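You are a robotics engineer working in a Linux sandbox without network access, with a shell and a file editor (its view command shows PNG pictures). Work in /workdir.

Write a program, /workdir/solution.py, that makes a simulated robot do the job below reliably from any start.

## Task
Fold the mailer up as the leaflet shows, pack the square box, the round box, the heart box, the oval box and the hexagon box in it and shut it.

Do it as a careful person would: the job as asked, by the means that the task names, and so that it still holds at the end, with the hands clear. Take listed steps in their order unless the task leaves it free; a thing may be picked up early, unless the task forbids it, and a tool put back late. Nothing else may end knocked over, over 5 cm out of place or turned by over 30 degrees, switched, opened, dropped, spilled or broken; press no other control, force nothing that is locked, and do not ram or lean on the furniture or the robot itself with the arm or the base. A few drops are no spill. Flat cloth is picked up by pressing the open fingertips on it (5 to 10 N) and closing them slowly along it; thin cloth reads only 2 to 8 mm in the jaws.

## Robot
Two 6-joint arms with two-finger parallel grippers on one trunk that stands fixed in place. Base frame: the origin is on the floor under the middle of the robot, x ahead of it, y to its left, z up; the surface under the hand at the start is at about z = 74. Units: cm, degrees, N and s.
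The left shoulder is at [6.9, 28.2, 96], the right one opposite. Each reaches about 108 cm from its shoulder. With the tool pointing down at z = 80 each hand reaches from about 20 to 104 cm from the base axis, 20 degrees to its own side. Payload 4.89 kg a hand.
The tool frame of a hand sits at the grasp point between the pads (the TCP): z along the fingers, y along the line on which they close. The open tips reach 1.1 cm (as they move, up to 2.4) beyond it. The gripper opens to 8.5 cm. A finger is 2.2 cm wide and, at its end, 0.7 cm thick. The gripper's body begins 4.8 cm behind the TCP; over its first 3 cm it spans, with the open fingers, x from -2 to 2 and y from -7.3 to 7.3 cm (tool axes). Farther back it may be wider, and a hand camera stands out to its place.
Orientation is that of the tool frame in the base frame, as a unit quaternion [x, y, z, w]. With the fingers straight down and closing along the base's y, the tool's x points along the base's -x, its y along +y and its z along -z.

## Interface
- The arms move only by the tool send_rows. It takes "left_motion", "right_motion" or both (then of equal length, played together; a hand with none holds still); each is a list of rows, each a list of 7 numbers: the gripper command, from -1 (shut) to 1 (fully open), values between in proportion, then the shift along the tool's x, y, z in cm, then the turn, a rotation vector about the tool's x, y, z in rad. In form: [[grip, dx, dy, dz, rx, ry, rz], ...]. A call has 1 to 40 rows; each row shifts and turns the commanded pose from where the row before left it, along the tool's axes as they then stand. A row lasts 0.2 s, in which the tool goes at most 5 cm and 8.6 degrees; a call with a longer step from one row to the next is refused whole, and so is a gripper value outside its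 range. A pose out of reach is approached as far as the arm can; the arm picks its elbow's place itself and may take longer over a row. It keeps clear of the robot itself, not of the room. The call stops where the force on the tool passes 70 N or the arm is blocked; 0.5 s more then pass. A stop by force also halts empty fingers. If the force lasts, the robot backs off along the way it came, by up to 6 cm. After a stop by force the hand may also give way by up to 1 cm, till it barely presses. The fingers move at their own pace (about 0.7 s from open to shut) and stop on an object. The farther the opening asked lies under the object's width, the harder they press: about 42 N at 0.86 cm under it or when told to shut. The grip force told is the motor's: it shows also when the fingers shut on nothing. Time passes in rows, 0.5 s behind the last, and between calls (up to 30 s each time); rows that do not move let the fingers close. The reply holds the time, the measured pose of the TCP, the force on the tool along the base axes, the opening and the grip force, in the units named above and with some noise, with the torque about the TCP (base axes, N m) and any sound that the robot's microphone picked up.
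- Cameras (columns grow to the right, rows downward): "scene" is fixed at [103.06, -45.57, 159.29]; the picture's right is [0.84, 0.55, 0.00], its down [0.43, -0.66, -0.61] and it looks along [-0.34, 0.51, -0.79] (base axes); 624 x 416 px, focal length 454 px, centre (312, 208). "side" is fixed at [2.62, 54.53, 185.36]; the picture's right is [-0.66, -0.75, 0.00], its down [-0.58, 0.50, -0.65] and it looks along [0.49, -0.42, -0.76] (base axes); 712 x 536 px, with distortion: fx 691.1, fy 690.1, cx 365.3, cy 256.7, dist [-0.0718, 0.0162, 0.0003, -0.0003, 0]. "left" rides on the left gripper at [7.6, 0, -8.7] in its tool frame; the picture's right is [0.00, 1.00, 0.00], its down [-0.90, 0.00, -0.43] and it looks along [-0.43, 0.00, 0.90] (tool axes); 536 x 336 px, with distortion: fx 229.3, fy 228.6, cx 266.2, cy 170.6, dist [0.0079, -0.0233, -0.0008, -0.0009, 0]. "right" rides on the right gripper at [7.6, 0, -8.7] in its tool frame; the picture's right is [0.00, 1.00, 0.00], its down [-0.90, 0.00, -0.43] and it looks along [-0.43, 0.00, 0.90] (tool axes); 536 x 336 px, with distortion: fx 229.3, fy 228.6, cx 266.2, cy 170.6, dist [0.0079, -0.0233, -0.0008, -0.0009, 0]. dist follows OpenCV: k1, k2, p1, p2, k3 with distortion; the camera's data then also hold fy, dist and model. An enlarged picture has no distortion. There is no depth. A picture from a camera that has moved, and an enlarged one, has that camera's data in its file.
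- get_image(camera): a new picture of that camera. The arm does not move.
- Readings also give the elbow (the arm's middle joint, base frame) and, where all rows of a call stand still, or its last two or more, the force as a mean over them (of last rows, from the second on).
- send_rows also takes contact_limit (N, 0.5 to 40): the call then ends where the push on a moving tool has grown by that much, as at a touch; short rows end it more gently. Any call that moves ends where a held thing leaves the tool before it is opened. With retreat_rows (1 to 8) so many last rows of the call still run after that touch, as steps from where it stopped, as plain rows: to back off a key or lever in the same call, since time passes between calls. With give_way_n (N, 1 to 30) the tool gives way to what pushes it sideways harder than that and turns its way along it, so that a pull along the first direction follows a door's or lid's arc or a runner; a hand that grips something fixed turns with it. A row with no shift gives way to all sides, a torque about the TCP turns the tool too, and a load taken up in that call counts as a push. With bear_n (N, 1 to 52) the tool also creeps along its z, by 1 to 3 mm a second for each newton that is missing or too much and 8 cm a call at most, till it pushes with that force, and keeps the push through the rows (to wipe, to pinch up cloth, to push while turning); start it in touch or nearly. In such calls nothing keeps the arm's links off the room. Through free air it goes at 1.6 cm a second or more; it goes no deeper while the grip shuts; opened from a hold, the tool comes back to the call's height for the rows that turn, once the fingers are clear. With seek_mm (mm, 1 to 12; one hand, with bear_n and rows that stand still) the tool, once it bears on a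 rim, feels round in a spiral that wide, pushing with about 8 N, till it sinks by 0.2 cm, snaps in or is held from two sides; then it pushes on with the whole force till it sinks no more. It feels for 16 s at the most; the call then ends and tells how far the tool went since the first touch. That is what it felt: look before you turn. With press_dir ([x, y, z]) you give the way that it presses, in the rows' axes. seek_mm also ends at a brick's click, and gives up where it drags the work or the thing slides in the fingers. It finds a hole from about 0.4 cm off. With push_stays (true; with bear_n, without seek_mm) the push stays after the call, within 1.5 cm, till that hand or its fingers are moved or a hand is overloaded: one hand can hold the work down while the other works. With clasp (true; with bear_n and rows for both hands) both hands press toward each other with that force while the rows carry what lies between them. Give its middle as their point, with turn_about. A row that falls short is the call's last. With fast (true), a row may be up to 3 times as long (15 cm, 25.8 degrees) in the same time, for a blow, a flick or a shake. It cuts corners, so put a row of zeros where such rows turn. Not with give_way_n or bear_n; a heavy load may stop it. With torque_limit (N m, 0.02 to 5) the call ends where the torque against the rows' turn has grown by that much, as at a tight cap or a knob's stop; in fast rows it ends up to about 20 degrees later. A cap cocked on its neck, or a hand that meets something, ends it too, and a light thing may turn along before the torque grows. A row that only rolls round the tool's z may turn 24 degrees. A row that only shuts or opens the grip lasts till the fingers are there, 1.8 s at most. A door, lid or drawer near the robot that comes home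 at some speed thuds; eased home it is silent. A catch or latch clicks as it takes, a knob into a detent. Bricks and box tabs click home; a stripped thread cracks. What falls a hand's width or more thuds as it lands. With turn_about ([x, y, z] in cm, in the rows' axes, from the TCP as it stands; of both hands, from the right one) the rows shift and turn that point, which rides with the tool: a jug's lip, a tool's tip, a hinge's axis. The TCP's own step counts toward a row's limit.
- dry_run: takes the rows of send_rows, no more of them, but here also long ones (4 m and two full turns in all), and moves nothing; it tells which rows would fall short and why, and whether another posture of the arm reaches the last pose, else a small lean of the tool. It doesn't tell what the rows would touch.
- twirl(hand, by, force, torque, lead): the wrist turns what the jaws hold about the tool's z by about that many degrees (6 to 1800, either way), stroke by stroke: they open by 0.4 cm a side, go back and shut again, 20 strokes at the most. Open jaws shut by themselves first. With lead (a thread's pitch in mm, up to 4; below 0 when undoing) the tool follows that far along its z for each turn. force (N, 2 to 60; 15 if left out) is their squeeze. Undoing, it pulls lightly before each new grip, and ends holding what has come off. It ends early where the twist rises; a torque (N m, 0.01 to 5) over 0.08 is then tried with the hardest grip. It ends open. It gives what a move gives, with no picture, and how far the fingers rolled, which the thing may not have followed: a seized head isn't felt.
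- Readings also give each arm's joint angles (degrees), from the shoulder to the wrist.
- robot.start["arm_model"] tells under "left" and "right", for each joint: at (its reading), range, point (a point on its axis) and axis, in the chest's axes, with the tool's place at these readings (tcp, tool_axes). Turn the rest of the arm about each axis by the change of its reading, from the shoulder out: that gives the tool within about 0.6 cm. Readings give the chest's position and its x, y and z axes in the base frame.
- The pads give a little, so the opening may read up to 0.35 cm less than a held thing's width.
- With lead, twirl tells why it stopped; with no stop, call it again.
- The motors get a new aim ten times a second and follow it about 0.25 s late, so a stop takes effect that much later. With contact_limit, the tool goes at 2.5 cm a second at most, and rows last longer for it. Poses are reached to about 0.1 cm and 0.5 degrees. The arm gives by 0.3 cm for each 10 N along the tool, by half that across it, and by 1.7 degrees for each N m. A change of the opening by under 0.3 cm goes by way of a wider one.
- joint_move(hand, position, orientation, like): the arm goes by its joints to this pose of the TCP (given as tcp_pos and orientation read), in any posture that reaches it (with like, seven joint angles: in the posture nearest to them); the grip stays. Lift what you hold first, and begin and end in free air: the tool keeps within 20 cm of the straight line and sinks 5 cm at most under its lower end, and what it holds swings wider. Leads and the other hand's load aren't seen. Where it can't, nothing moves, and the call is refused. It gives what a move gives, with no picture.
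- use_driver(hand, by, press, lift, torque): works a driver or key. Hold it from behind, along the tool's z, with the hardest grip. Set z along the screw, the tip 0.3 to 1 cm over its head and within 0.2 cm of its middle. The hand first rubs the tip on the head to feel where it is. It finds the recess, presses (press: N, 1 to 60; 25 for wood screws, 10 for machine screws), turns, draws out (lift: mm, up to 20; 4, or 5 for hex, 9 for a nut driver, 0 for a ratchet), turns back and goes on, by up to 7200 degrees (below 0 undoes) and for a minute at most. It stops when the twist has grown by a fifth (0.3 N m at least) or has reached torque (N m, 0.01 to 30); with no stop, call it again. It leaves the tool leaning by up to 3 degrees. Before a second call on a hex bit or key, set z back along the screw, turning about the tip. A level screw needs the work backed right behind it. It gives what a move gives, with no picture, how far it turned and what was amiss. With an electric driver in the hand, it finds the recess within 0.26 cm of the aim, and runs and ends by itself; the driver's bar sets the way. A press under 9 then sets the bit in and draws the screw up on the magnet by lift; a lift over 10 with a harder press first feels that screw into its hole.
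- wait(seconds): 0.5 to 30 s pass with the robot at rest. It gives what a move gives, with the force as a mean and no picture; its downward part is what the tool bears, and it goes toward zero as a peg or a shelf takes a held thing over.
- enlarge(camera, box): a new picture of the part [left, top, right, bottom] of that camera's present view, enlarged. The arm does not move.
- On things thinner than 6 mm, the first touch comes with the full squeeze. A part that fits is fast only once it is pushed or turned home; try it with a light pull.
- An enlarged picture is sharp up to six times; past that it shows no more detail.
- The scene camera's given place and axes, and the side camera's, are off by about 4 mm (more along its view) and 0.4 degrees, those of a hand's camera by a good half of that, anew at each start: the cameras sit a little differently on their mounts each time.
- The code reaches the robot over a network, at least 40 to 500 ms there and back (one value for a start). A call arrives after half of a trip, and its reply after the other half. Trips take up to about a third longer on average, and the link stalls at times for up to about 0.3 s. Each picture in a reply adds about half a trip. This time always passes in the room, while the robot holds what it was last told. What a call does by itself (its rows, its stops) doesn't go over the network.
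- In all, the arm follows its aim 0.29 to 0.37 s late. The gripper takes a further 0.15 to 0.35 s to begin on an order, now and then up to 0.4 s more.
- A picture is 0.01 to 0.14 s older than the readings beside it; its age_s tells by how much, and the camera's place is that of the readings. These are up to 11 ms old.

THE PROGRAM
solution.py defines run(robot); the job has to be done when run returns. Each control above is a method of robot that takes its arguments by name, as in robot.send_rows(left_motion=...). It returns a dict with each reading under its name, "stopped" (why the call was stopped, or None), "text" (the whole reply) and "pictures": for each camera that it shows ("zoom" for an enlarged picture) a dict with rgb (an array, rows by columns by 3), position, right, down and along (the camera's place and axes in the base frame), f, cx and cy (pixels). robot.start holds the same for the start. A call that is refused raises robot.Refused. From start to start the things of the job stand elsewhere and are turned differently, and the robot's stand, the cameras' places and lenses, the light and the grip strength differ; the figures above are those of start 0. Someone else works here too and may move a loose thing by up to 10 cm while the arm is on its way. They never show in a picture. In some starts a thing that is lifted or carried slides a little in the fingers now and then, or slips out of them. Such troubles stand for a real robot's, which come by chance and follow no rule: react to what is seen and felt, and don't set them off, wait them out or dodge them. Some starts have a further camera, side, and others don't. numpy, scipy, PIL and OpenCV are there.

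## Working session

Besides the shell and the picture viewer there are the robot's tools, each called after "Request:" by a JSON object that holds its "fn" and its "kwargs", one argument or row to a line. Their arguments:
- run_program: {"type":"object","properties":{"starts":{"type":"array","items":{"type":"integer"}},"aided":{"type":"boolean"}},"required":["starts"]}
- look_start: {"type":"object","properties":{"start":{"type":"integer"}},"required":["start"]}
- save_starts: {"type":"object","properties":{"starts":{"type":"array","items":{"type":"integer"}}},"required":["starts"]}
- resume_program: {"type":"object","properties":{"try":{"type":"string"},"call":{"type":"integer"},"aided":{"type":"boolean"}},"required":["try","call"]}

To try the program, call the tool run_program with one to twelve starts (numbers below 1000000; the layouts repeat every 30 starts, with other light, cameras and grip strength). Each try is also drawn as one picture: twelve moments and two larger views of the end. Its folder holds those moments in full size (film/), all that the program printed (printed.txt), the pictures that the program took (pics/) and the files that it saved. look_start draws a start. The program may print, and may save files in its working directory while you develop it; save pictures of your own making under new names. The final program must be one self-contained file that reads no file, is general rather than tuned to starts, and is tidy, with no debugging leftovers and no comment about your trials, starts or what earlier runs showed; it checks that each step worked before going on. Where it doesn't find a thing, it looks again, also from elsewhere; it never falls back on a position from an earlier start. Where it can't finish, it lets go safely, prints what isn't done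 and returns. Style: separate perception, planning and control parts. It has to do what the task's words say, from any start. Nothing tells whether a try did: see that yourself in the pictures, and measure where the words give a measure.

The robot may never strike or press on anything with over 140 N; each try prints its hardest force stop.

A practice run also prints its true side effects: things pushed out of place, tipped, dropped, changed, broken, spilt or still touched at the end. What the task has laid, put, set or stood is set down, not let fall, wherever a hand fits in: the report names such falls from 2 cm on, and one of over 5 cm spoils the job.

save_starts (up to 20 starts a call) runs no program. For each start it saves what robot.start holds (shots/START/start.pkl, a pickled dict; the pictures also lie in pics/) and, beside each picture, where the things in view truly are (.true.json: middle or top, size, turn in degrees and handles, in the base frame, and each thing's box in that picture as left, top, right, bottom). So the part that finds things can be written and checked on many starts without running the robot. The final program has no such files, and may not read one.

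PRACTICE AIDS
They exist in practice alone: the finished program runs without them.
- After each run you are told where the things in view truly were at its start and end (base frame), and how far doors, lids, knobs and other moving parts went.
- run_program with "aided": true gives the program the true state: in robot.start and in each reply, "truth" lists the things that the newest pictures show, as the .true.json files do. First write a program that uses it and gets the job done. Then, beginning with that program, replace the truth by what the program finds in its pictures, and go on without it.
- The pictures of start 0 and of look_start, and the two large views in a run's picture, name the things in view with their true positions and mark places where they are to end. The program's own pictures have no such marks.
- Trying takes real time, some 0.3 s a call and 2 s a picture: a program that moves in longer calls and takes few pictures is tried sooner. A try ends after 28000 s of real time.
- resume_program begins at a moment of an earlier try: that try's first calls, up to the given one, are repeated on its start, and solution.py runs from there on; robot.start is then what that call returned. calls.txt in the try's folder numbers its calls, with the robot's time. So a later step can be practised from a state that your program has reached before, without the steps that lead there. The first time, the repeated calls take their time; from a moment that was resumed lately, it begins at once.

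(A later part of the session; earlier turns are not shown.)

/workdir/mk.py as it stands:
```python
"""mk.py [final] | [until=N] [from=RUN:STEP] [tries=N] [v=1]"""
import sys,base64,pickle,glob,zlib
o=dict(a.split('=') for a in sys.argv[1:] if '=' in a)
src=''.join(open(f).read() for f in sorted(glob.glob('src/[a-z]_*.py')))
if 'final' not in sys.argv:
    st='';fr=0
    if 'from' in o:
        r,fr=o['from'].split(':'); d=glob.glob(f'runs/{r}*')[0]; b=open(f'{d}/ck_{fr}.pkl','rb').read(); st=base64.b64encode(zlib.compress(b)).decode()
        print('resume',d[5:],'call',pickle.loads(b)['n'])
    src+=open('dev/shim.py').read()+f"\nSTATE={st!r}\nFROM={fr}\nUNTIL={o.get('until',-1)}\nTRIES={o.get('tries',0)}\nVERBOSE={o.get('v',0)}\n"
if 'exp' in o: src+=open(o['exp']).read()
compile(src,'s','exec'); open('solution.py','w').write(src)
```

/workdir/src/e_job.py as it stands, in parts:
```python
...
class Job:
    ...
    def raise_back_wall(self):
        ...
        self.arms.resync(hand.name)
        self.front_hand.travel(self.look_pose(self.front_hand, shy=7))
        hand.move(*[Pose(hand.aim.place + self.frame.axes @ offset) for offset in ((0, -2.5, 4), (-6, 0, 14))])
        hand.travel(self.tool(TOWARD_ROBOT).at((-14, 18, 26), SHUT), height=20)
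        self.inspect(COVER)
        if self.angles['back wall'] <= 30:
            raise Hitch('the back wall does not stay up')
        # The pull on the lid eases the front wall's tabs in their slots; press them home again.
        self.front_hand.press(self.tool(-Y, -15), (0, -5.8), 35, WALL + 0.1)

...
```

Request:
{"fn": "run_program", "kwargs": {
  "starts": [73,78,76,103,60,65]
}}

```text
start 73: the program ran to its end; ended at 922 s after 351 calls; force stops 0; side effects: none; picture: runs/067_start73/film.png
truly, at the start (base frame, cm): mailer middle [79.0, 5.8, 74.1], turned -172.0 degrees; square box middle [73.1, -29.5, 75.5], turned -125.0 degrees; mailer inside top [79.0, 5.6, 74.3], turned -172.0 degrees; round box middle [73.4, 32.4, 75.5], turned -131.0 degrees; heart box middle [108.9, -18.6, 75.3], turned 116.0 degrees; oval box middle [99.7, 27.6, 75.4], turned -62.0 degrees; hexagon box middle [81.9, -32.9, 75.5], turned -91.0 degrees; mailer right lid wing middle [71.3, -13.6, 74.1], turned to 0.0 degrees (shut 90.0, open 0.0); mailer lid flap middle [82.4, -20.2, 74.1], turned to 0.0 degrees (shut 90.0, open 0.0); mailer inner wall middle [77.2, 19.6, 74.1], turned to 0.0 degrees (shut 90.0, open 0.0); mailer lid middle [81.4, -12.0, 74.1], turned to 0.0 degrees (shut 90.0, open 0.0); mailer wall top middle [77.5, 17.3, 74.1], turned to -0.0 degrees (shut 90.0, open 0.0); mailer right back ear middle [69.1, -4.8, 74.1], turned to 0.0 degrees (shut 90.0, open 0.0); mailer front wall middle [77.8, 14.9, 74.1], turned to -0.0 degrees (shut 90.0, open 0.0); mailer right front ear middle [66.7, 13.6, 74.1], turned to -0.0 degrees (shut 90.0, open 0.0); mailer back wall middle [80.2, -3.4, 74.1], turned to -0.0 degrees (shut 90.0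, open 0.0)
truly, at the end (base frame, cm): mailer middle [73.5, 9.6, 74.1], turned -178.0 degrees; square box middle [78.7, 12.0, 75.8], turned -88.0 degrees; mailer inside top [73.5, 9.5, 74.3], turned -178.0 degrees; round box middle [67.9, 11.8, 75.8], turned -134.0 degrees; heart box middle [74.3, 6.8, 75.6], turned -129.0 degrees; oval box middle [73.2, 12.4, 75.7], turned 2.0 degrees; hexagon box middle [68.8, 6.7, 75.8], turned 32.0 degrees; mailer right front ear middle [66.7, 16.3, 76.2], turned to 89.5 degrees (shut 90.0, open 0.0); mailer wall top middle [73.3, 16.5, 78.2], turned to 91.5 degrees (shut 90.0, open 0.0); mailer front wall middle [73.3, 16.8, 76.2], turned to 89.3 degrees (shut 90.0, open 0.0); mailer inner wall middle [73.3, 16.1, 76.2], turned to 87.5 degrees (shut 90.0, open 0.0); mailer lid flap middle [73.3, 15.7, 76.6], turned to 86.2 degrees (shut 90.0, open 0.0); mailer left front ear middle [79.9, 16.7, 76.2], turned to 89.5 degrees (shut 90.0, open 0.0); mailer right side middle [64.3, 9.3, 76.2], turned to 89.4 degrees (shut 90.0, open 0.0); mailer right lid wing middle [64.9, 8.9, 76.7], turned to 94.5 degrees (shut 90.0, open 0.0); mailer lid middle [73.5, 8.9, 78.2], turned to 93.1 degrees (shut 90.0, open 0.0)
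truly, parts that move: mailer right lid wing turns from 90 (shut) to 0 (open) degrees: 0 at the start, -0.2 to 165.5 on the way, 94.5 at the end; mailer lid flap turns from 90 (shut) to 0 (open) degrees: 0 at the start, -0.1 to 134.3 on the way, 86.2 at the end; mailer inner wall turns from 90 (shut) to 0 (open) degrees: 0 at the start, -0.2 to 121.4 on the way, 87.5 at the end; mailer lid turns from 90 (shut) to 0 (open) degrees: 0 at the start, -24.8 to 93.1 on the way, 93.1 at the end; mailer wall top turns from 90 (shut) to 0 (open) degrees: -0 at the start, -0 to 95.3 on the way, 91.5 at the end; mailer right back ear turns from 90 (shut) to 0 (open) degrees: 0 at the start, -45.4 to 138.7 on the way, 84.5 at the end; mailer front wall turns from 90 (shut) to 0 (open) degrees: -0 at the start, -0 to 90.7 on the way, 89.3 at the end; mailer right front ear turns from 90 (shut) to 0 (open) degrees: -0 at the start, -45.5 to 140.2 on the way, 89.5 at the end
11 shut the lid: call 350 t=915 
cpu 46 t 922.2

start 78: the program ran to its end; ended at 956 s after 354 calls; force stops 0; side effects: none; picture: runs/067_start78/film.png
truly, at the start (base frame, cm): mailer middle [82.4, -11.0, 74.1], turned -7.0 degrees; square box middle [97.7, -34.3, 75.5], turned -85.0 degrees; mailer inside top [82.5, -10.9, 74.3], turned -7.0 degrees; round box middle [70.6, 22.8, 75.5], turned 37.0 degrees; heart box middle [76.5, -37.8, 75.3], turned 111.0 degrees; oval box middle [84.9, 35.5, 75.4], turned -177.0 degrees; hexagon box middle [89.3, -37.4, 75.5], turned 101.0 degrees; mailer left front ear middle [70.2, -19.0, 74.1], turned to -0.0 degrees (shut 90.0, open 0.0); mailer left side middle [71.3, -9.7, 74.1], turned to 0.0 degrees (shut 90.0, open 0.0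); mailer inner wall middle [80.7, -24.9, 74.1], turned to 0.0 degrees (shut 90.0, open 0.0); mailer wall top middle [81.0, -22.6, 74.1], turned to -0.0 degrees (shut 90.0, open 0.0); mailer left lid wing middle [74.5, 8.3, 74.1], turned to 0.0 degrees (shut 90.0, open 0.0); mailer front wall middle [81.3, -20.2, 74.1], turned to -0.0 degrees (shut 90.0, open 0.0); mailer left back ear middle [72.5, -0.6, 74.1], turned to 0.0 degrees (shut 90.0, open 0.0); mailer lid flap middle [85.6, 15.0, 74.1], turned to 0.0 degrees (shut 90.0, open 0.0); mailer lid middle [84.6, 6.8, 74.1], turned to 0.0 degrees (shut 90.0, open 0.0)
truly, at the end (base frame, cm): mailer middle [73.8, -9.2, 74.1], turned -3.0 degrees; square box middle [79.3, -11.9, 75.8], turned -92.0 degrees; mailer inside top [73.9, -9.0, 74.3], turned -3.0 degrees; round box middle [68.1, -11.2, 75.8], turned 34.0 degrees; heart box middle [75.0, -5.5, 75.6], turned -139.0 degrees; oval box middle [73.8, -11.8, 75.7], turned 178.0 degrees; hexagon box middle [69.1, -6.0, 75.8], turned -152.0 degrees; mailer left front ear middle [66.9, -15.7, 76.2], turned to 89.5 degrees (shut 90.0, open 0.0); mailer wall top middle [73.5, -16.0, 78.2], turned to 93.5 degrees (shut 90.0, open 0.0); mailer front wall middle [73.5, -16.4, 76.2], turned to 89.3 degrees (shut 90.0, open 0.0); mailer inner wall middle [73.5, -15.6, 76.2], turned to 85.5 degrees (shut 90.0, open 0.0); mailer lid flap middle [73.6, -15.2, 76.4], turned to 85.5 degrees (shut 90.0, open 0.0); mailer right front ear middle [80.1, -16.3, 76.2], turned to 89.5 degrees (shut 90.0, open 0.0); mailer left side middle [64.7, -8.7, 76.2], turned to 89.6 degrees (shut 90.0, open 0.0); mailer left lid wing middle [65.3, -8.3, 76.6], turned to 95.0 degrees (shut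 90.0, open 0.0); mailer lid middle [73.9, -8.5, 78.1], turned to 94.0 degrees (shut 90.0, open 0.0)
truly, parts that move: mailer left front ear turns from 90 (shut) to 0 (open) degrees: -0 at the start, -42.2 to 142.8 on the way, 89.5 at the end; mailer left side turns from 90 (shut) to 0 (open) degrees: 0 at the start, -0.5 to 149.7 on the way, 89.6 at the end; mailer inner wall turns from 90 (shut) to 0 (open) degrees: 0 at the start, -0.1 to 109.1 on the way, 85.5 at the end; mailer wall top turns from 90 (shut) to 0 (open) degrees: -0 at the start, -0 to 95.6 on the way, 93.5 at the end; mailer left lid wing turns from 90 (shut) to 0 (open) degrees: 0 at the start, 0 to 168 on the way, 95 at the end; mailer front wall turns from 90 (shut) to 0 (open) degrees: -0 at the start, -0 to 90.6 on the way, 89.3 at the end; mailer left back ear turns from 90 (shut) to 0 (open) degrees: 0 at the start, -42.1 to 136.9 on the way, 83.4 at the end; mailer lid flap turns from 90 (shut) to 0 (open) degrees: 0 at the start, 0 to 134.7 on the way, 85.5 at the end
11 shut the lid: call 353 t=948 
cpu 46 t 955.6

start 76: the program ran to its end; ended at 932 s after 388 calls; force stops 0; side effects: none; picture: runs/067_start76/film.png
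truly, at the start (base frame, cm): mailer middle [81.2, -5.4, 74.1], turned -10.0 degrees; square box middle [88.2, -37.4, 75.5], turned -96.0 degrees; mailer inside top [81.2, -5.3, 74.3], turned -10.0 degrees; round box middle [87.5, 28.0, 75.5], turned -117.0 degrees; heart box middle [72.4, -37.5, 75.3], turned 54.0 degrees; oval box middle [99.0, 23.8, 75.4], turned -123.0 degrees; hexagon box middle [83.5, -26.8, 75.5], turned 95.0 degrees; mailer left front ear middle [68.5, -12.8, 74.1], turned to -0.0 degrees (shut 90.0, open 0.0); mailer inner wall middle [78.8, -19.2, 74.1], turned to 0.0 degrees (shut 90.0, open 0.0); mailer wall top middle [79.2, -16.9, 74.1], turned to -0.0 degrees (shut 90.0, open 0.0); mailer front wall middle [79.6, -14.5, 74.1], turned to -0.0 degrees (shut 90.0, open 0.0); mailer left side middle [70.1, -3.5, 74.1], turned to 0.0 degrees (shut 90.0, open 0.0)
truly, at the end (base frame, cm): mailer middle [68.6, -8.9, 74.1], turned 0.0 degrees; square box middle [73.8, -11.2, 75.8], turned -91.0 degrees; mailer inside top [68.6, -8.7, 74.3], turned 0.0 degrees; round box middle [63.0, -11.3, 75.8], turned -116.0 degrees; heart box middle [70.7, -5.3, 75.6], turned 135.0 degrees; oval box middle [68.5, -11.5, 75.7], turned 180.0 degrees; hexagon box middle [63.9, -5.8, 75.8], turned -151.0 degrees; mailer wall top middle [68.6, -15.8, 78.2], turned to 93.7 degrees (shut 90.0, open 0.0); mailer left front ear middle [62.0, -15.7, 76.2], turned to 89.5 degrees (shut 90.0, open 0.0); mailer front wall middle [68.6, -16.1, 76.2], turned to 89.3 degrees (shut 90.0, open 0.0); mailer inner wall middle [68.6, -15.4, 76.2], turned to 85.3 degrees (shut 90.0, open 0.0); mailer lid flap middle [68.6, -14.9, 76.5], turned to 85.9 degrees (shut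 90.0, open 0.0); mailer right front ear middle [75.2, -15.7, 76.2], turned to 89.5 degrees (shut 90.0, open 0.0); mailer lid middle [68.6, -8.2, 78.2], turned to 93.5 degrees (shut 90.0, open 0.0); mailer left side middle [59.4, -8.9, 76.2], turned to 89.6 degrees (shut 90.0, open 0.0); mailer left lid wing middle [60.0, -8.4, 76.7], turned to 93.9 degrees (shut 90.0, open 0.0)
truly, parts that move: mailer left front ear turns from 90 (shut) to 0 (open) degrees: -0 at the start, -46.5 to 142 on the way, 89.5 at the end; mailer inner wall turns from 90 (shut) to 0 (open) degrees: 0 at the start, -0.1 to 109.5 on the way, 85.3 at the end; mailer wall top turns from 90 (shut) to 0 (open) degrees: -0 at the start, -0 to 97.7 on the way, 93.7 at the end; mailer front wall turns from 90 (shut) to 0 (open) degrees: -0 at the start, -0 to 90.5 on the way, 89.3 at the end; mailer left side turns from 90 (shut) to 0 (open) degrees: 0 at the start, 0 to 150.9 on the way, 89.6 at the end; mailer left lid wing turns from 90 (shut) to 0 (open) degrees: 0 at the start, -0.2 to 163.8 on the way, 93.9 at the end; mailer lid flap turns from 90 (shut) to 0 (open) degrees: 0 at the start, 0 to 133 on the way, 85.9 at the end; mailer left back ear turns from 90 (shut) to 0 (open) degrees: 0 at the start, -46.4 to 139.4 on the way, 83.7 at the end
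11 shut the lid: call 387 t=925 
cpu 52 t 931.9

start 103: the program ran to its end; ended at 880 s after 355 calls; force stops 0; side effects: none; picture: runs/067_start103/film.png
truly, at the start (base frame, cm): mailer middle [79.0, 5.8, 74.1], turned -172.0 degrees; square box middle [73.1, -29.5, 75.5], turned -125.0 degrees; mailer inside top [79.0, 5.6, 74.3], turned -172.0 degrees; round box middle [73.4, 32.4, 75.5], turned -131.0 degrees; heart box middle [108.9, -18.6, 75.3], turned 116.0 degrees; oval box middle [99.7, 27.6, 75.4], turned -62.0 degrees; hexagon box middle [81.9, -32.9, 75.5], turned -91.0 degrees; mailer right front ear middle [66.7, 13.6, 74.1], turned to -0.0 degrees (shut 90.0, open 0.0); mailer right lid wing middle [71.3, -13.6, 74.1], turned to 0.0 degrees (shut 90.0, open 0.0); mailer right side middle [67.9, 4.3, 74.1], turned to 0.0 degrees (shut 90.0, open 0.0); mailer inner wall middle [77.2, 19.6, 74.1], turned to 0.0 degrees (shut 90.0, open 0.0); mailer wall top middle [77.5, 17.3, 74.1], turned to -0.0 degrees (shut 90.0, open 0.0); mailer right back ear middle [69.1, -4.8, 74.1], turned to 0.0 degrees (shut 90.0, open 0.0); mailer front wall middle [77.8, 14.9, 74.1], turned to -0.0 degrees (shut 90.0, open 0.0); mailer lid flap middle [82.4, -20.2, 74.1], turned to 0.0 degrees (shut 90.0, open 0.0); mailer lid middle [81.4, -12.0, 74.1], turned to 0.0 degrees (shut 90.0, open 0.0)
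truly, at the end (base frame, cm): mailer middle [73.7, 9.2, 74.1], turned -178.0 degrees; square box middle [78.8, 11.6, 75.8], turned -88.0 degrees; mailer inside top [73.7, 9.1, 74.3], turned -178.0 degrees; round box middle [68.1, 11.4, 75.8], turned -127.0 degrees; heart box middle [74.6, 6.4, 75.6], turned -130.0 degrees; oval box middle [73.7, 11.8, 75.7], turned 2.0 degrees; hexagon box middle [69.0, 6.2, 75.8], turned 32.0 degrees; mailer wall top middle [73.4, 16.1, 78.2], turned to 93.8 degrees (shut 90.0, open 0.0); mailer front wall middle [73.4, 16.4, 76.2], turned to 89.3 degrees (shut 90.0, open 0.0); mailer inner wall middle [73.5, 15.7, 76.2], turned to 85.2 degrees (shut 90.0, open 0.0); mailer lid flap middle [73.5, 15.3, 76.2], turned to 84.8 degrees (shut 90.0, open 0.0); mailer left front ear middle [80.0, 16.3, 76.2], turned to 89.5 degrees (shut 90.0, open 0.0); mailer right side middle [64.6, 8.9, 76.2], turned to 89.7 degrees (shut 90.0, open 0.0); mailer right lid wing middle [65.2, 8.4, 76.5], turned to 95.3 degrees (shut 90.0, open 0.0); mailer lid middle [73.7, 8.5, 78.0], turned to 94.6 degrees (shut 90.0, open 0.0)
truly, parts that move: mailer right front ear turns from 90 (shut) to 0 (open) degrees: -0 at the start, -58 to 142.9 on the way, 89.5 at the end; mailer right lid wing turns from 90 (shut) to 0 (open) degrees: 0 at the start, 0 to 172 on the way, 95.3 at the end; mailer right side turns from 90 (shut) to 0 (open) degrees: 0 at the start, -0.9 to 154.1 on the way, 89.7 at the end; mailer inner wall turns from 90 (shut) to 0 (open) degrees: 0 at the start, -0.2 to 108.6 on the way, 85.2 at the end; mailer wall top turns from 90 (shut) to 0 (open) degrees: -0 at the start, -0 to 97.8 on the way, 93.8 at the end; mailer right back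 ear turns from 90 (shut) to 0 (open) degrees: 0 at the start, -58 to 138.4 on the way, 84.2 at the end; mailer front wall turns from 90 (shut) to 0 (open) degrees: -0 at the start, -0.1 to 90.7 on the way, 89.3 at the end; mailer lid flap turns from 90 (shut) to 0 (open) degrees: 0 at the start, 0 to 132.9 on the way, 84.8 at the end
11 shut the lid: call 354 t=873 
cpu 47 t 880.0

start 60: the program ran to its end; ended at 914 s after 385 calls; force stops 0; side effects: none; picture: runs/067_start60/film.png
truly, at the start (base frame, cm): mailer middle [78.9, -3.2, 74.1], turned 31.0 degrees; square box middle [95.1, -18.7, 75.5], turned -179.0 degrees; mailer inside top [78.8, -3.1, 74.3], turned 31.0 degrees; round box middle [73.8, 33.0, 75.5], turned -81.0 degrees; heart box middle [64.2, -23.0, 75.3], turned -85.0 degrees; oval box middle [67.6, 43.4, 75.4], turned 8.0 degrees; hexagon box middle [75.0, -30.2, 75.5], turned 77.0 degrees; mailer left front ear middle [74.0, -17.0, 74.1], turned to -0.0 degrees (shut 90.0, open 0.0); mailer lid flap middle [65.6, 19.3, 74.1], turned to 0.0 degrees (shut 90.0, open 0.0); mailer left side middle [69.2, -8.9, 74.1], turned to 0.0 degrees (shut 90.0, open 0.0); mailer inner wall middle [86.0, -15.3, 74.1], turned to 0.0 degrees (shut 90.0, open 0.0); mailer wall top middle [84.8, -13.2, 74.1], turned to -0.0 degrees (shut 90.0, open 0.0); mailer front wall middle [83.6, -11.2, 74.1], turned to -0.0 degrees (shut 90.0, open 0.0); mailer lid middle [69.8, 12.2, 74.1], turned to -0.0 degrees (shut 90.0, open 0.0); mailer right lid wing middle [78.5, 17.6, 74.1], turned to 0.0 degrees (shut 90.0, open 0.0); mailer left lid wing middle [60.8, 7.2, 74.1], turned to 0.0 degrees (shut 90.0, open 0.0)
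truly, at the end (base frame, cm): mailer middle [69.0, -8.7, 74.1], turned -1.0 degrees; square box middle [74.3, -11.1, 75.8], turned 179.0 degrees; mailer inside top [69.0, -8.5, 74.3], turned -1.0 degrees; round box middle [63.5, -10.9, 75.8], turned -87.0 degrees; heart box middle [70.0, -5.8, 75.6], turned -49.0 degrees; oval box middle [69.1, -11.3, 75.7], turned -1.0 degrees; hexagon box middle [64.3, -5.7, 75.8], turned 149.0 degrees; mailer wall top middle [68.9, -15.6, 78.2], turned to 93.9 degrees (shut 90.0, open 0.0); mailer left front ear middle [62.3, -15.4, 76.2], turned to 89.5 degrees (shut 90.0, open 0.0); mailer front wall middle [68.9, -15.9, 76.2], turned to 89.3 degrees (shut 90.0, open 0.0); mailer inner wall middle [68.9, -15.2, 76.2], turned to 85.1 degrees (shut 90.0, open 0.0); mailer lid flap middle [68.9, -14.7, 76.3], turned to 85.3 degrees (shut 90.0, open 0.0); mailer right front ear middle [75.4, -15.7, 76.2], turned to 89.5 degrees (shut 90.0, open 0.0); mailer lid middle [69.0, -8.0, 78.1], turned to 94.2 degrees (shut 90.0, open 0.0); mailer left side middle [59.8, -8.5, 76.2], turned to 89.7 degrees (shut 90.0, open 0.0); mailer left lid wing middle [60.5, -8.1, 76.6], turned to 95.4 degrees (shut 90.0, open 0.0)
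truly, parts that move: mailer left front ear turns from 90 (shut) to 0 (open) degrees: -0 at the start, -44 to 139.8 on the way, 89.5 at the end; mailer lid flap turns from 90 (shut) to 0 (open) degrees: 0 at the start, -0.1 to 136.5 on the way, 85.3 at the end; mailer left side turns from 90 (shut) to 0 (open) degrees: 0 at the start, -0.1 to 150.2 on the way, 89.7 at the end; mailer inner wall turns from 90 (shut) to 0 (open) degrees: 0 at the start, -0.2 to 108.9 on the way, 85.1 at the end; mailer wall top turns from 90 (shut) to 0 (open) degrees: -0 at the start, -0 to 97.6 on the way, 93.9 at the end; mailer front wall turns from 90 (shut) to 0 (open) degrees: -0 at the start, -0.1 to 90.6 on the way, 89.3 at the end; mailer lid turns from 90 (shut) to 0 (open) degrees: -0 at the start, -13.4 to 94.2 on the way, 94.2 at the end; mailer right lid wing turns from 90 (shut) to 0 (open) degrees: 0 at the start, 0 to 165 on the way, 98.5 at the end
11 shut the lid: call 384 t=908 
cpu 53 t 914.0

start 65: the program ran to its end; ended at 1071 s after 378 calls; force stops 0; side effects: none; picture: runs/067_start65/film.png
truly, at the start (base frame, cm): mailer middle [73.7, -2.5, 74.1], turned 0.0 degrees; square box middle [66.2, -36.5, 75.5], turned -59.0 degrees; mailer inside top [73.7, -2.3, 74.3], turned 0.0 degrees; round box middle [92.2, 17.1, 75.5], turned 73.0 degrees; heart box middle [89.2, -29.6, 75.3], turned 21.0 degrees; oval box middle [83.8, 35.6, 75.4], turned -90.0 degrees; hexagon box middle [74.8, -29.4, 75.5], turned 115.0 degrees; mailer lid flap middle [73.7, 23.7, 74.1], turned to 0.0 degrees (shut 90.0, open 0.0); mailer lid middle [73.7, 15.5, 74.1], turned to 0.0 degrees (shut 90.0, open 0.0); mailer left lid wing middle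 [63.5, 15.7, 74.1], turned to 0.0 degrees (shut 90.0, open 0.0); mailer right lid wing middle [84.0, 15.7, 74.1], turned to 0.0 degrees (shut 90.0, open 0.0); mailer back wall middle [73.7, 6.8, 74.1], turned to -0.0 degrees (shut 90.0, open 0.0); mailer left back ear middle [62.5, 6.7, 74.1], turned to 0.0 degrees (shut 90.0, open 0.0); mailer right back ear middle [84.9, 6.7, 74.1], turned to 0.0 degrees (shut 90.0, open 0.0); mailer left front ear middle [62.5, -11.8, 74.1], turned to -0.0 degrees (shut 90.0, open 0.0); mailer left side middle [62.5, -2.5, 74.1], turned to 0.0 degrees (shut 90.0, open 0.0)
truly, at the end (base frame, cm): mailer middle [68.8, -9.5, 74.1], turned -1.0 degrees; square box middle [74.0, -11.8, 75.8], turned -90.0 degrees; mailer inside top [68.8, -9.4, 74.3], turned -1.0 degrees; round box middle [63.2, -12.1, 75.8], turned 89.0 degrees; heart box middle [70.8, -6.0, 75.6], turned 134.0 degrees; oval box middle [68.7, -12.2, 75.7], turned -180.0 degrees; hexagon box middle [64.0, -6.6, 75.8], turned -151.0 degrees; mailer wall top middle [68.7, -16.4, 78.2], turned to 93.1 degrees (shut 90.0, open 0.0); mailer left front ear middle [62.1, -16.3, 76.2], turned to 89.5 degrees (shut 90.0, open 0.0); mailer front wall middle [68.7, -16.7, 76.2], turned to 89.3 degrees (shut 90.0, open 0.0); mailer inner wall middle [68.7, -16.0, 76.2], turned to 85.9 degrees (shut 90.0, open 0.0); mailer lid flap middle [68.7, -15.6, 76.4], turned to 85.6 degrees (shut 90.0, open 0.0); mailer right front ear middle [75.3, -16.5, 76.2], turned to 89.5 degrees (shut 90.0, open 0.0); mailer lid middle [68.8, -8.8, 78.1], turned to 93.8 degrees (shut 90.0, open 0.0); mailer left side middle [59.6, -9.4, 76.2], turned to 89.7 degrees (shut 90.0, open 0.0); mailer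 left lid wing middle [60.2, -9.0, 76.6], turned to 94.7 degrees (shut 90.0, open 0.0)
truly, parts that move: mailer lid flap turns from 90 (shut) to 0 (open) degrees: 0 at the start, -0.1 to 131.8 on the way, 85.6 at the end; mailer lid turns from 90 (shut) to 0 (open) degrees: 0 at the start, -16.4 to 93.8 on the way, 93.8 at the end; mailer left lid wing turns from 90 (shut) to 0 (open) degrees: 0 at the start, 0 to 163.7 on the way, 94.7 at the end; mailer right lid wing turns from 90 (shut) to 0 (open) degrees: 0 at the start, 0 to 162 on the way, 96.8 at the end; mailer back wall turns from 90 (shut) to 0 (open) degrees: -0 at the start, -0.2 to 90.6 on the way, 87 at the end; mailer left back ear turns from 90 (shut) to 0 (open) degrees: 0 at the start, -49.3 to 141.6 on the way, 83.7 at the end; mailer right back ear turns from 90 (shut) to 0 (open) degrees: 0 at the start, -40.6 to 137.1 on the way, 84.7 at the end; mailer left front ear turns from 90 (shut) to 0 (open) degrees: -0 at the start, -49.4 to 141.9 on the way, 89.5 at the end
  !! [246] pack the round box: the round box is not in the jaws
11 shut the lid: call 377 t=1063 
cpu 50 t 1071.0
```

```bash
cd /workdir && awk '/==== 6/{f=1} /==== 7/{f=0} f' runs/067_start65/log.txt | cut -c1-170 | head -42; sed -i 's/(0, -5.8), 35, WALL + 0.1)/(0, -5.8), 28, WALL + 0.1)/' src/e_job.py; python3 mk.py
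```

```text
==== 6 pack the round box (call 238)
[239] 674 r13 p=[ -6.47 -33.28  26.14] e=[-0.31  0.01  0.14] F=[ 0.7  -0.09 -0.8 ] o=8.5/0
[240] 678 l15 p=[22.8  25.99 10.4 ] e=[-0.07 -0.02  0.11] F=[-0.09 -0.4  -0.5 ] o=8.52/0
   BOX 241 round box 0.97 [92.28 17.06 -2.91]
[242] 682 l5 p=[23.08 26.29 10.33] e=[-0.01  0.01  0.04] F=[-0.51  0.29 -0.1 ] o=6.66/0
[243] 683 l1 p=[23.13 26.21  7.4 ] e=[ 0.03 -0.08  0.11] F=[ 0.42 -0.89  0.7 ] o=6.66/0
[244] 686 l8 p=[22.98 26.3   3.41] e=[-0.11  0.02  0.12] F=[-0.71  0.39  0.8 ] o=6.66/0
[245] 687 l1 p=[22.98 26.3   3.43] e=[-0.11  0.02  0.14] F=[0.88 1.42 0.6 ] o=3.83/0
[246] 689 l1 p=[22.98 26.3   3.36] e=[-0.11  0.02  0.07] F=[0.6  0.11 0.  ] o=3.22/0
  !! [246] pack the round box: the round box is not in the jaws
[247] 691 r3 p=[ -6.46 -33.25  26.14] e=[-0.3   0.04  0.14] F=[ 0.4   0.01 -0.6 ] o=8.5/0
[248] 692 l1 p=[22.96 26.3   3.38] e=[-0.13  0.02  0.09] F=[-0.2  0.1  0.2] o=4.75/0
[249] 696 l9 p=[23.19 26.39 13.11] e=[0.09 0.1  0.11] F=[0.8  0.21 0.1 ] o=4.75/0
[250] 700 l15 p=[-2.87 21.01 21.54] e=[0.13 0.01 0.15] F=[0.6  0.21 0.2 ] o=8.53/0
[250] 700 r15 p=[-2.8  -4.79 21.16] e=[ 0.2   0.21 -0.23] F=[ 0.2  0.  -0.7] o=8.5/0
   FIT [251, 252] q=0.93 [68.73 -8.83 -0.46] d=[-0.   -0.01  0.53] {} | 
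   BOX 251 square box 0.77 [ 73.95 -11.17   2.78]
   BOX 252 square box 0.81 [ 74.04 -11.25  87.83]
   BOX 252 round box 0.97 [86.53 13.81 -3.96]
[253] 707 r15 p=[ -6.27 -33.05  25.57] e=[ 0.2   0.17 -0.43] F=[ 0.1  0.4 -0.5] o=8.5/0
[254] 710 l11 p=[20.27 25.57 10.88] e=[-0.15 -0.07 -0.12] F=[-0.4  0.5  0.3] o=8.53/0
[256] 715 l15 p=[14.7  25.52 10.85] e=[-0.06 -0.07 -0.15] F=[0.4 0.  0.1] o=8.53/0
[258] 720 l15 p=[14.7  19.81 11.05] e=[-0.11 -0.12  0.05] F=[-0.6  0.2 -0.1] o=8.53/0
[260] 725 l15 p=[19.33 20.19 10.96] e=[-0.19 -0.13 -0.04] F=[ 0.3 -0.6 -0.7] o=8.53/0
   BODY [255, 257, 259, 261] round box 0.98 [17.63 22.71  1.5 ] top=[ 0.02 -0.01  1.  ]
[262] 732 l21 p=[17.61 22.55 10.23] e=[-0.01 -0.17 -0.06] F=[ 0.5  0.4 -0.4] o=8.53/0
   BOX 263 round box 0.98 [86.53 13.76  2.48]
[264] 736 l5 p=[17.64 22.54 10.32] e=[ 0.03 -0.2   0.03] F=[-0.4 -0.3 -0.5] o=6.64/0
[265] 737 l1 p=[17.61 22.58  7.35] e=[-0.   -0.16  0.06] F=[-0.   0.2  0.5] o=6.64/0
[266] 740 l8 p=[17.46 22.58  3.28] e=[-0.15 -0.16 -0.01] F=[-0.3 -0.2  0.4] o=6.64/0
[267] 743 l1 p=[17.46 22.58  3.31] e=[-0.15 -0.16  0.02] F=[ 0.4 -0.1  0. ] o=4.33/18
[268] 745 l4 p=[17.49 22.46  9.01] e=[-0.12 -0.28  0.02] F=[-0.2 -0.1 -0.6] o=4.33/18
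[269] 749 l15 p=[-5.61 -2.61  9.08] e=[-0.01 -0.21  0.09] F=[ 0.8   0.21 -0.1 ] o=4.33/17
   MISMATCH 0.002
[271] 755 l20 p=[-5.62 -2.69  3.58] e=[-0.02 -0.29  0.39] F=[-0.01  0.9   1.1 ] o=4.33/17 stopped in row 20 (left hand): the force on the tool changed by as much as was a
[272] 757 l1 p=[-5.62 -2.69  3.58] e=[0. 0. 0.] F=[-0.8  -0.01 -0.9 ] o=4.98/0
[273] 759 l5 p=[-5.55 -2.63 10.72] e=[0.07 0.06 0.14] F=[-0.6  0.2  0.2] o=5.05/0
[274] 761 l7 p=[ 2.92  1.97 22.16] e=[-0.08 -0.03  0.16] F=[-0.1 -0.4 -0.1] o=8.53/0
   FIT [275] q=0.83 [68.81 -9.04 -0.5 ] d=[ 0.08 -0.2  -0.03] {} | 
   BOX 275 square box 0.95 [ 74.07 -11.47   1.27]
   BOX 275 round box 0.88 [ 63.13 -11.84   2.64]
```

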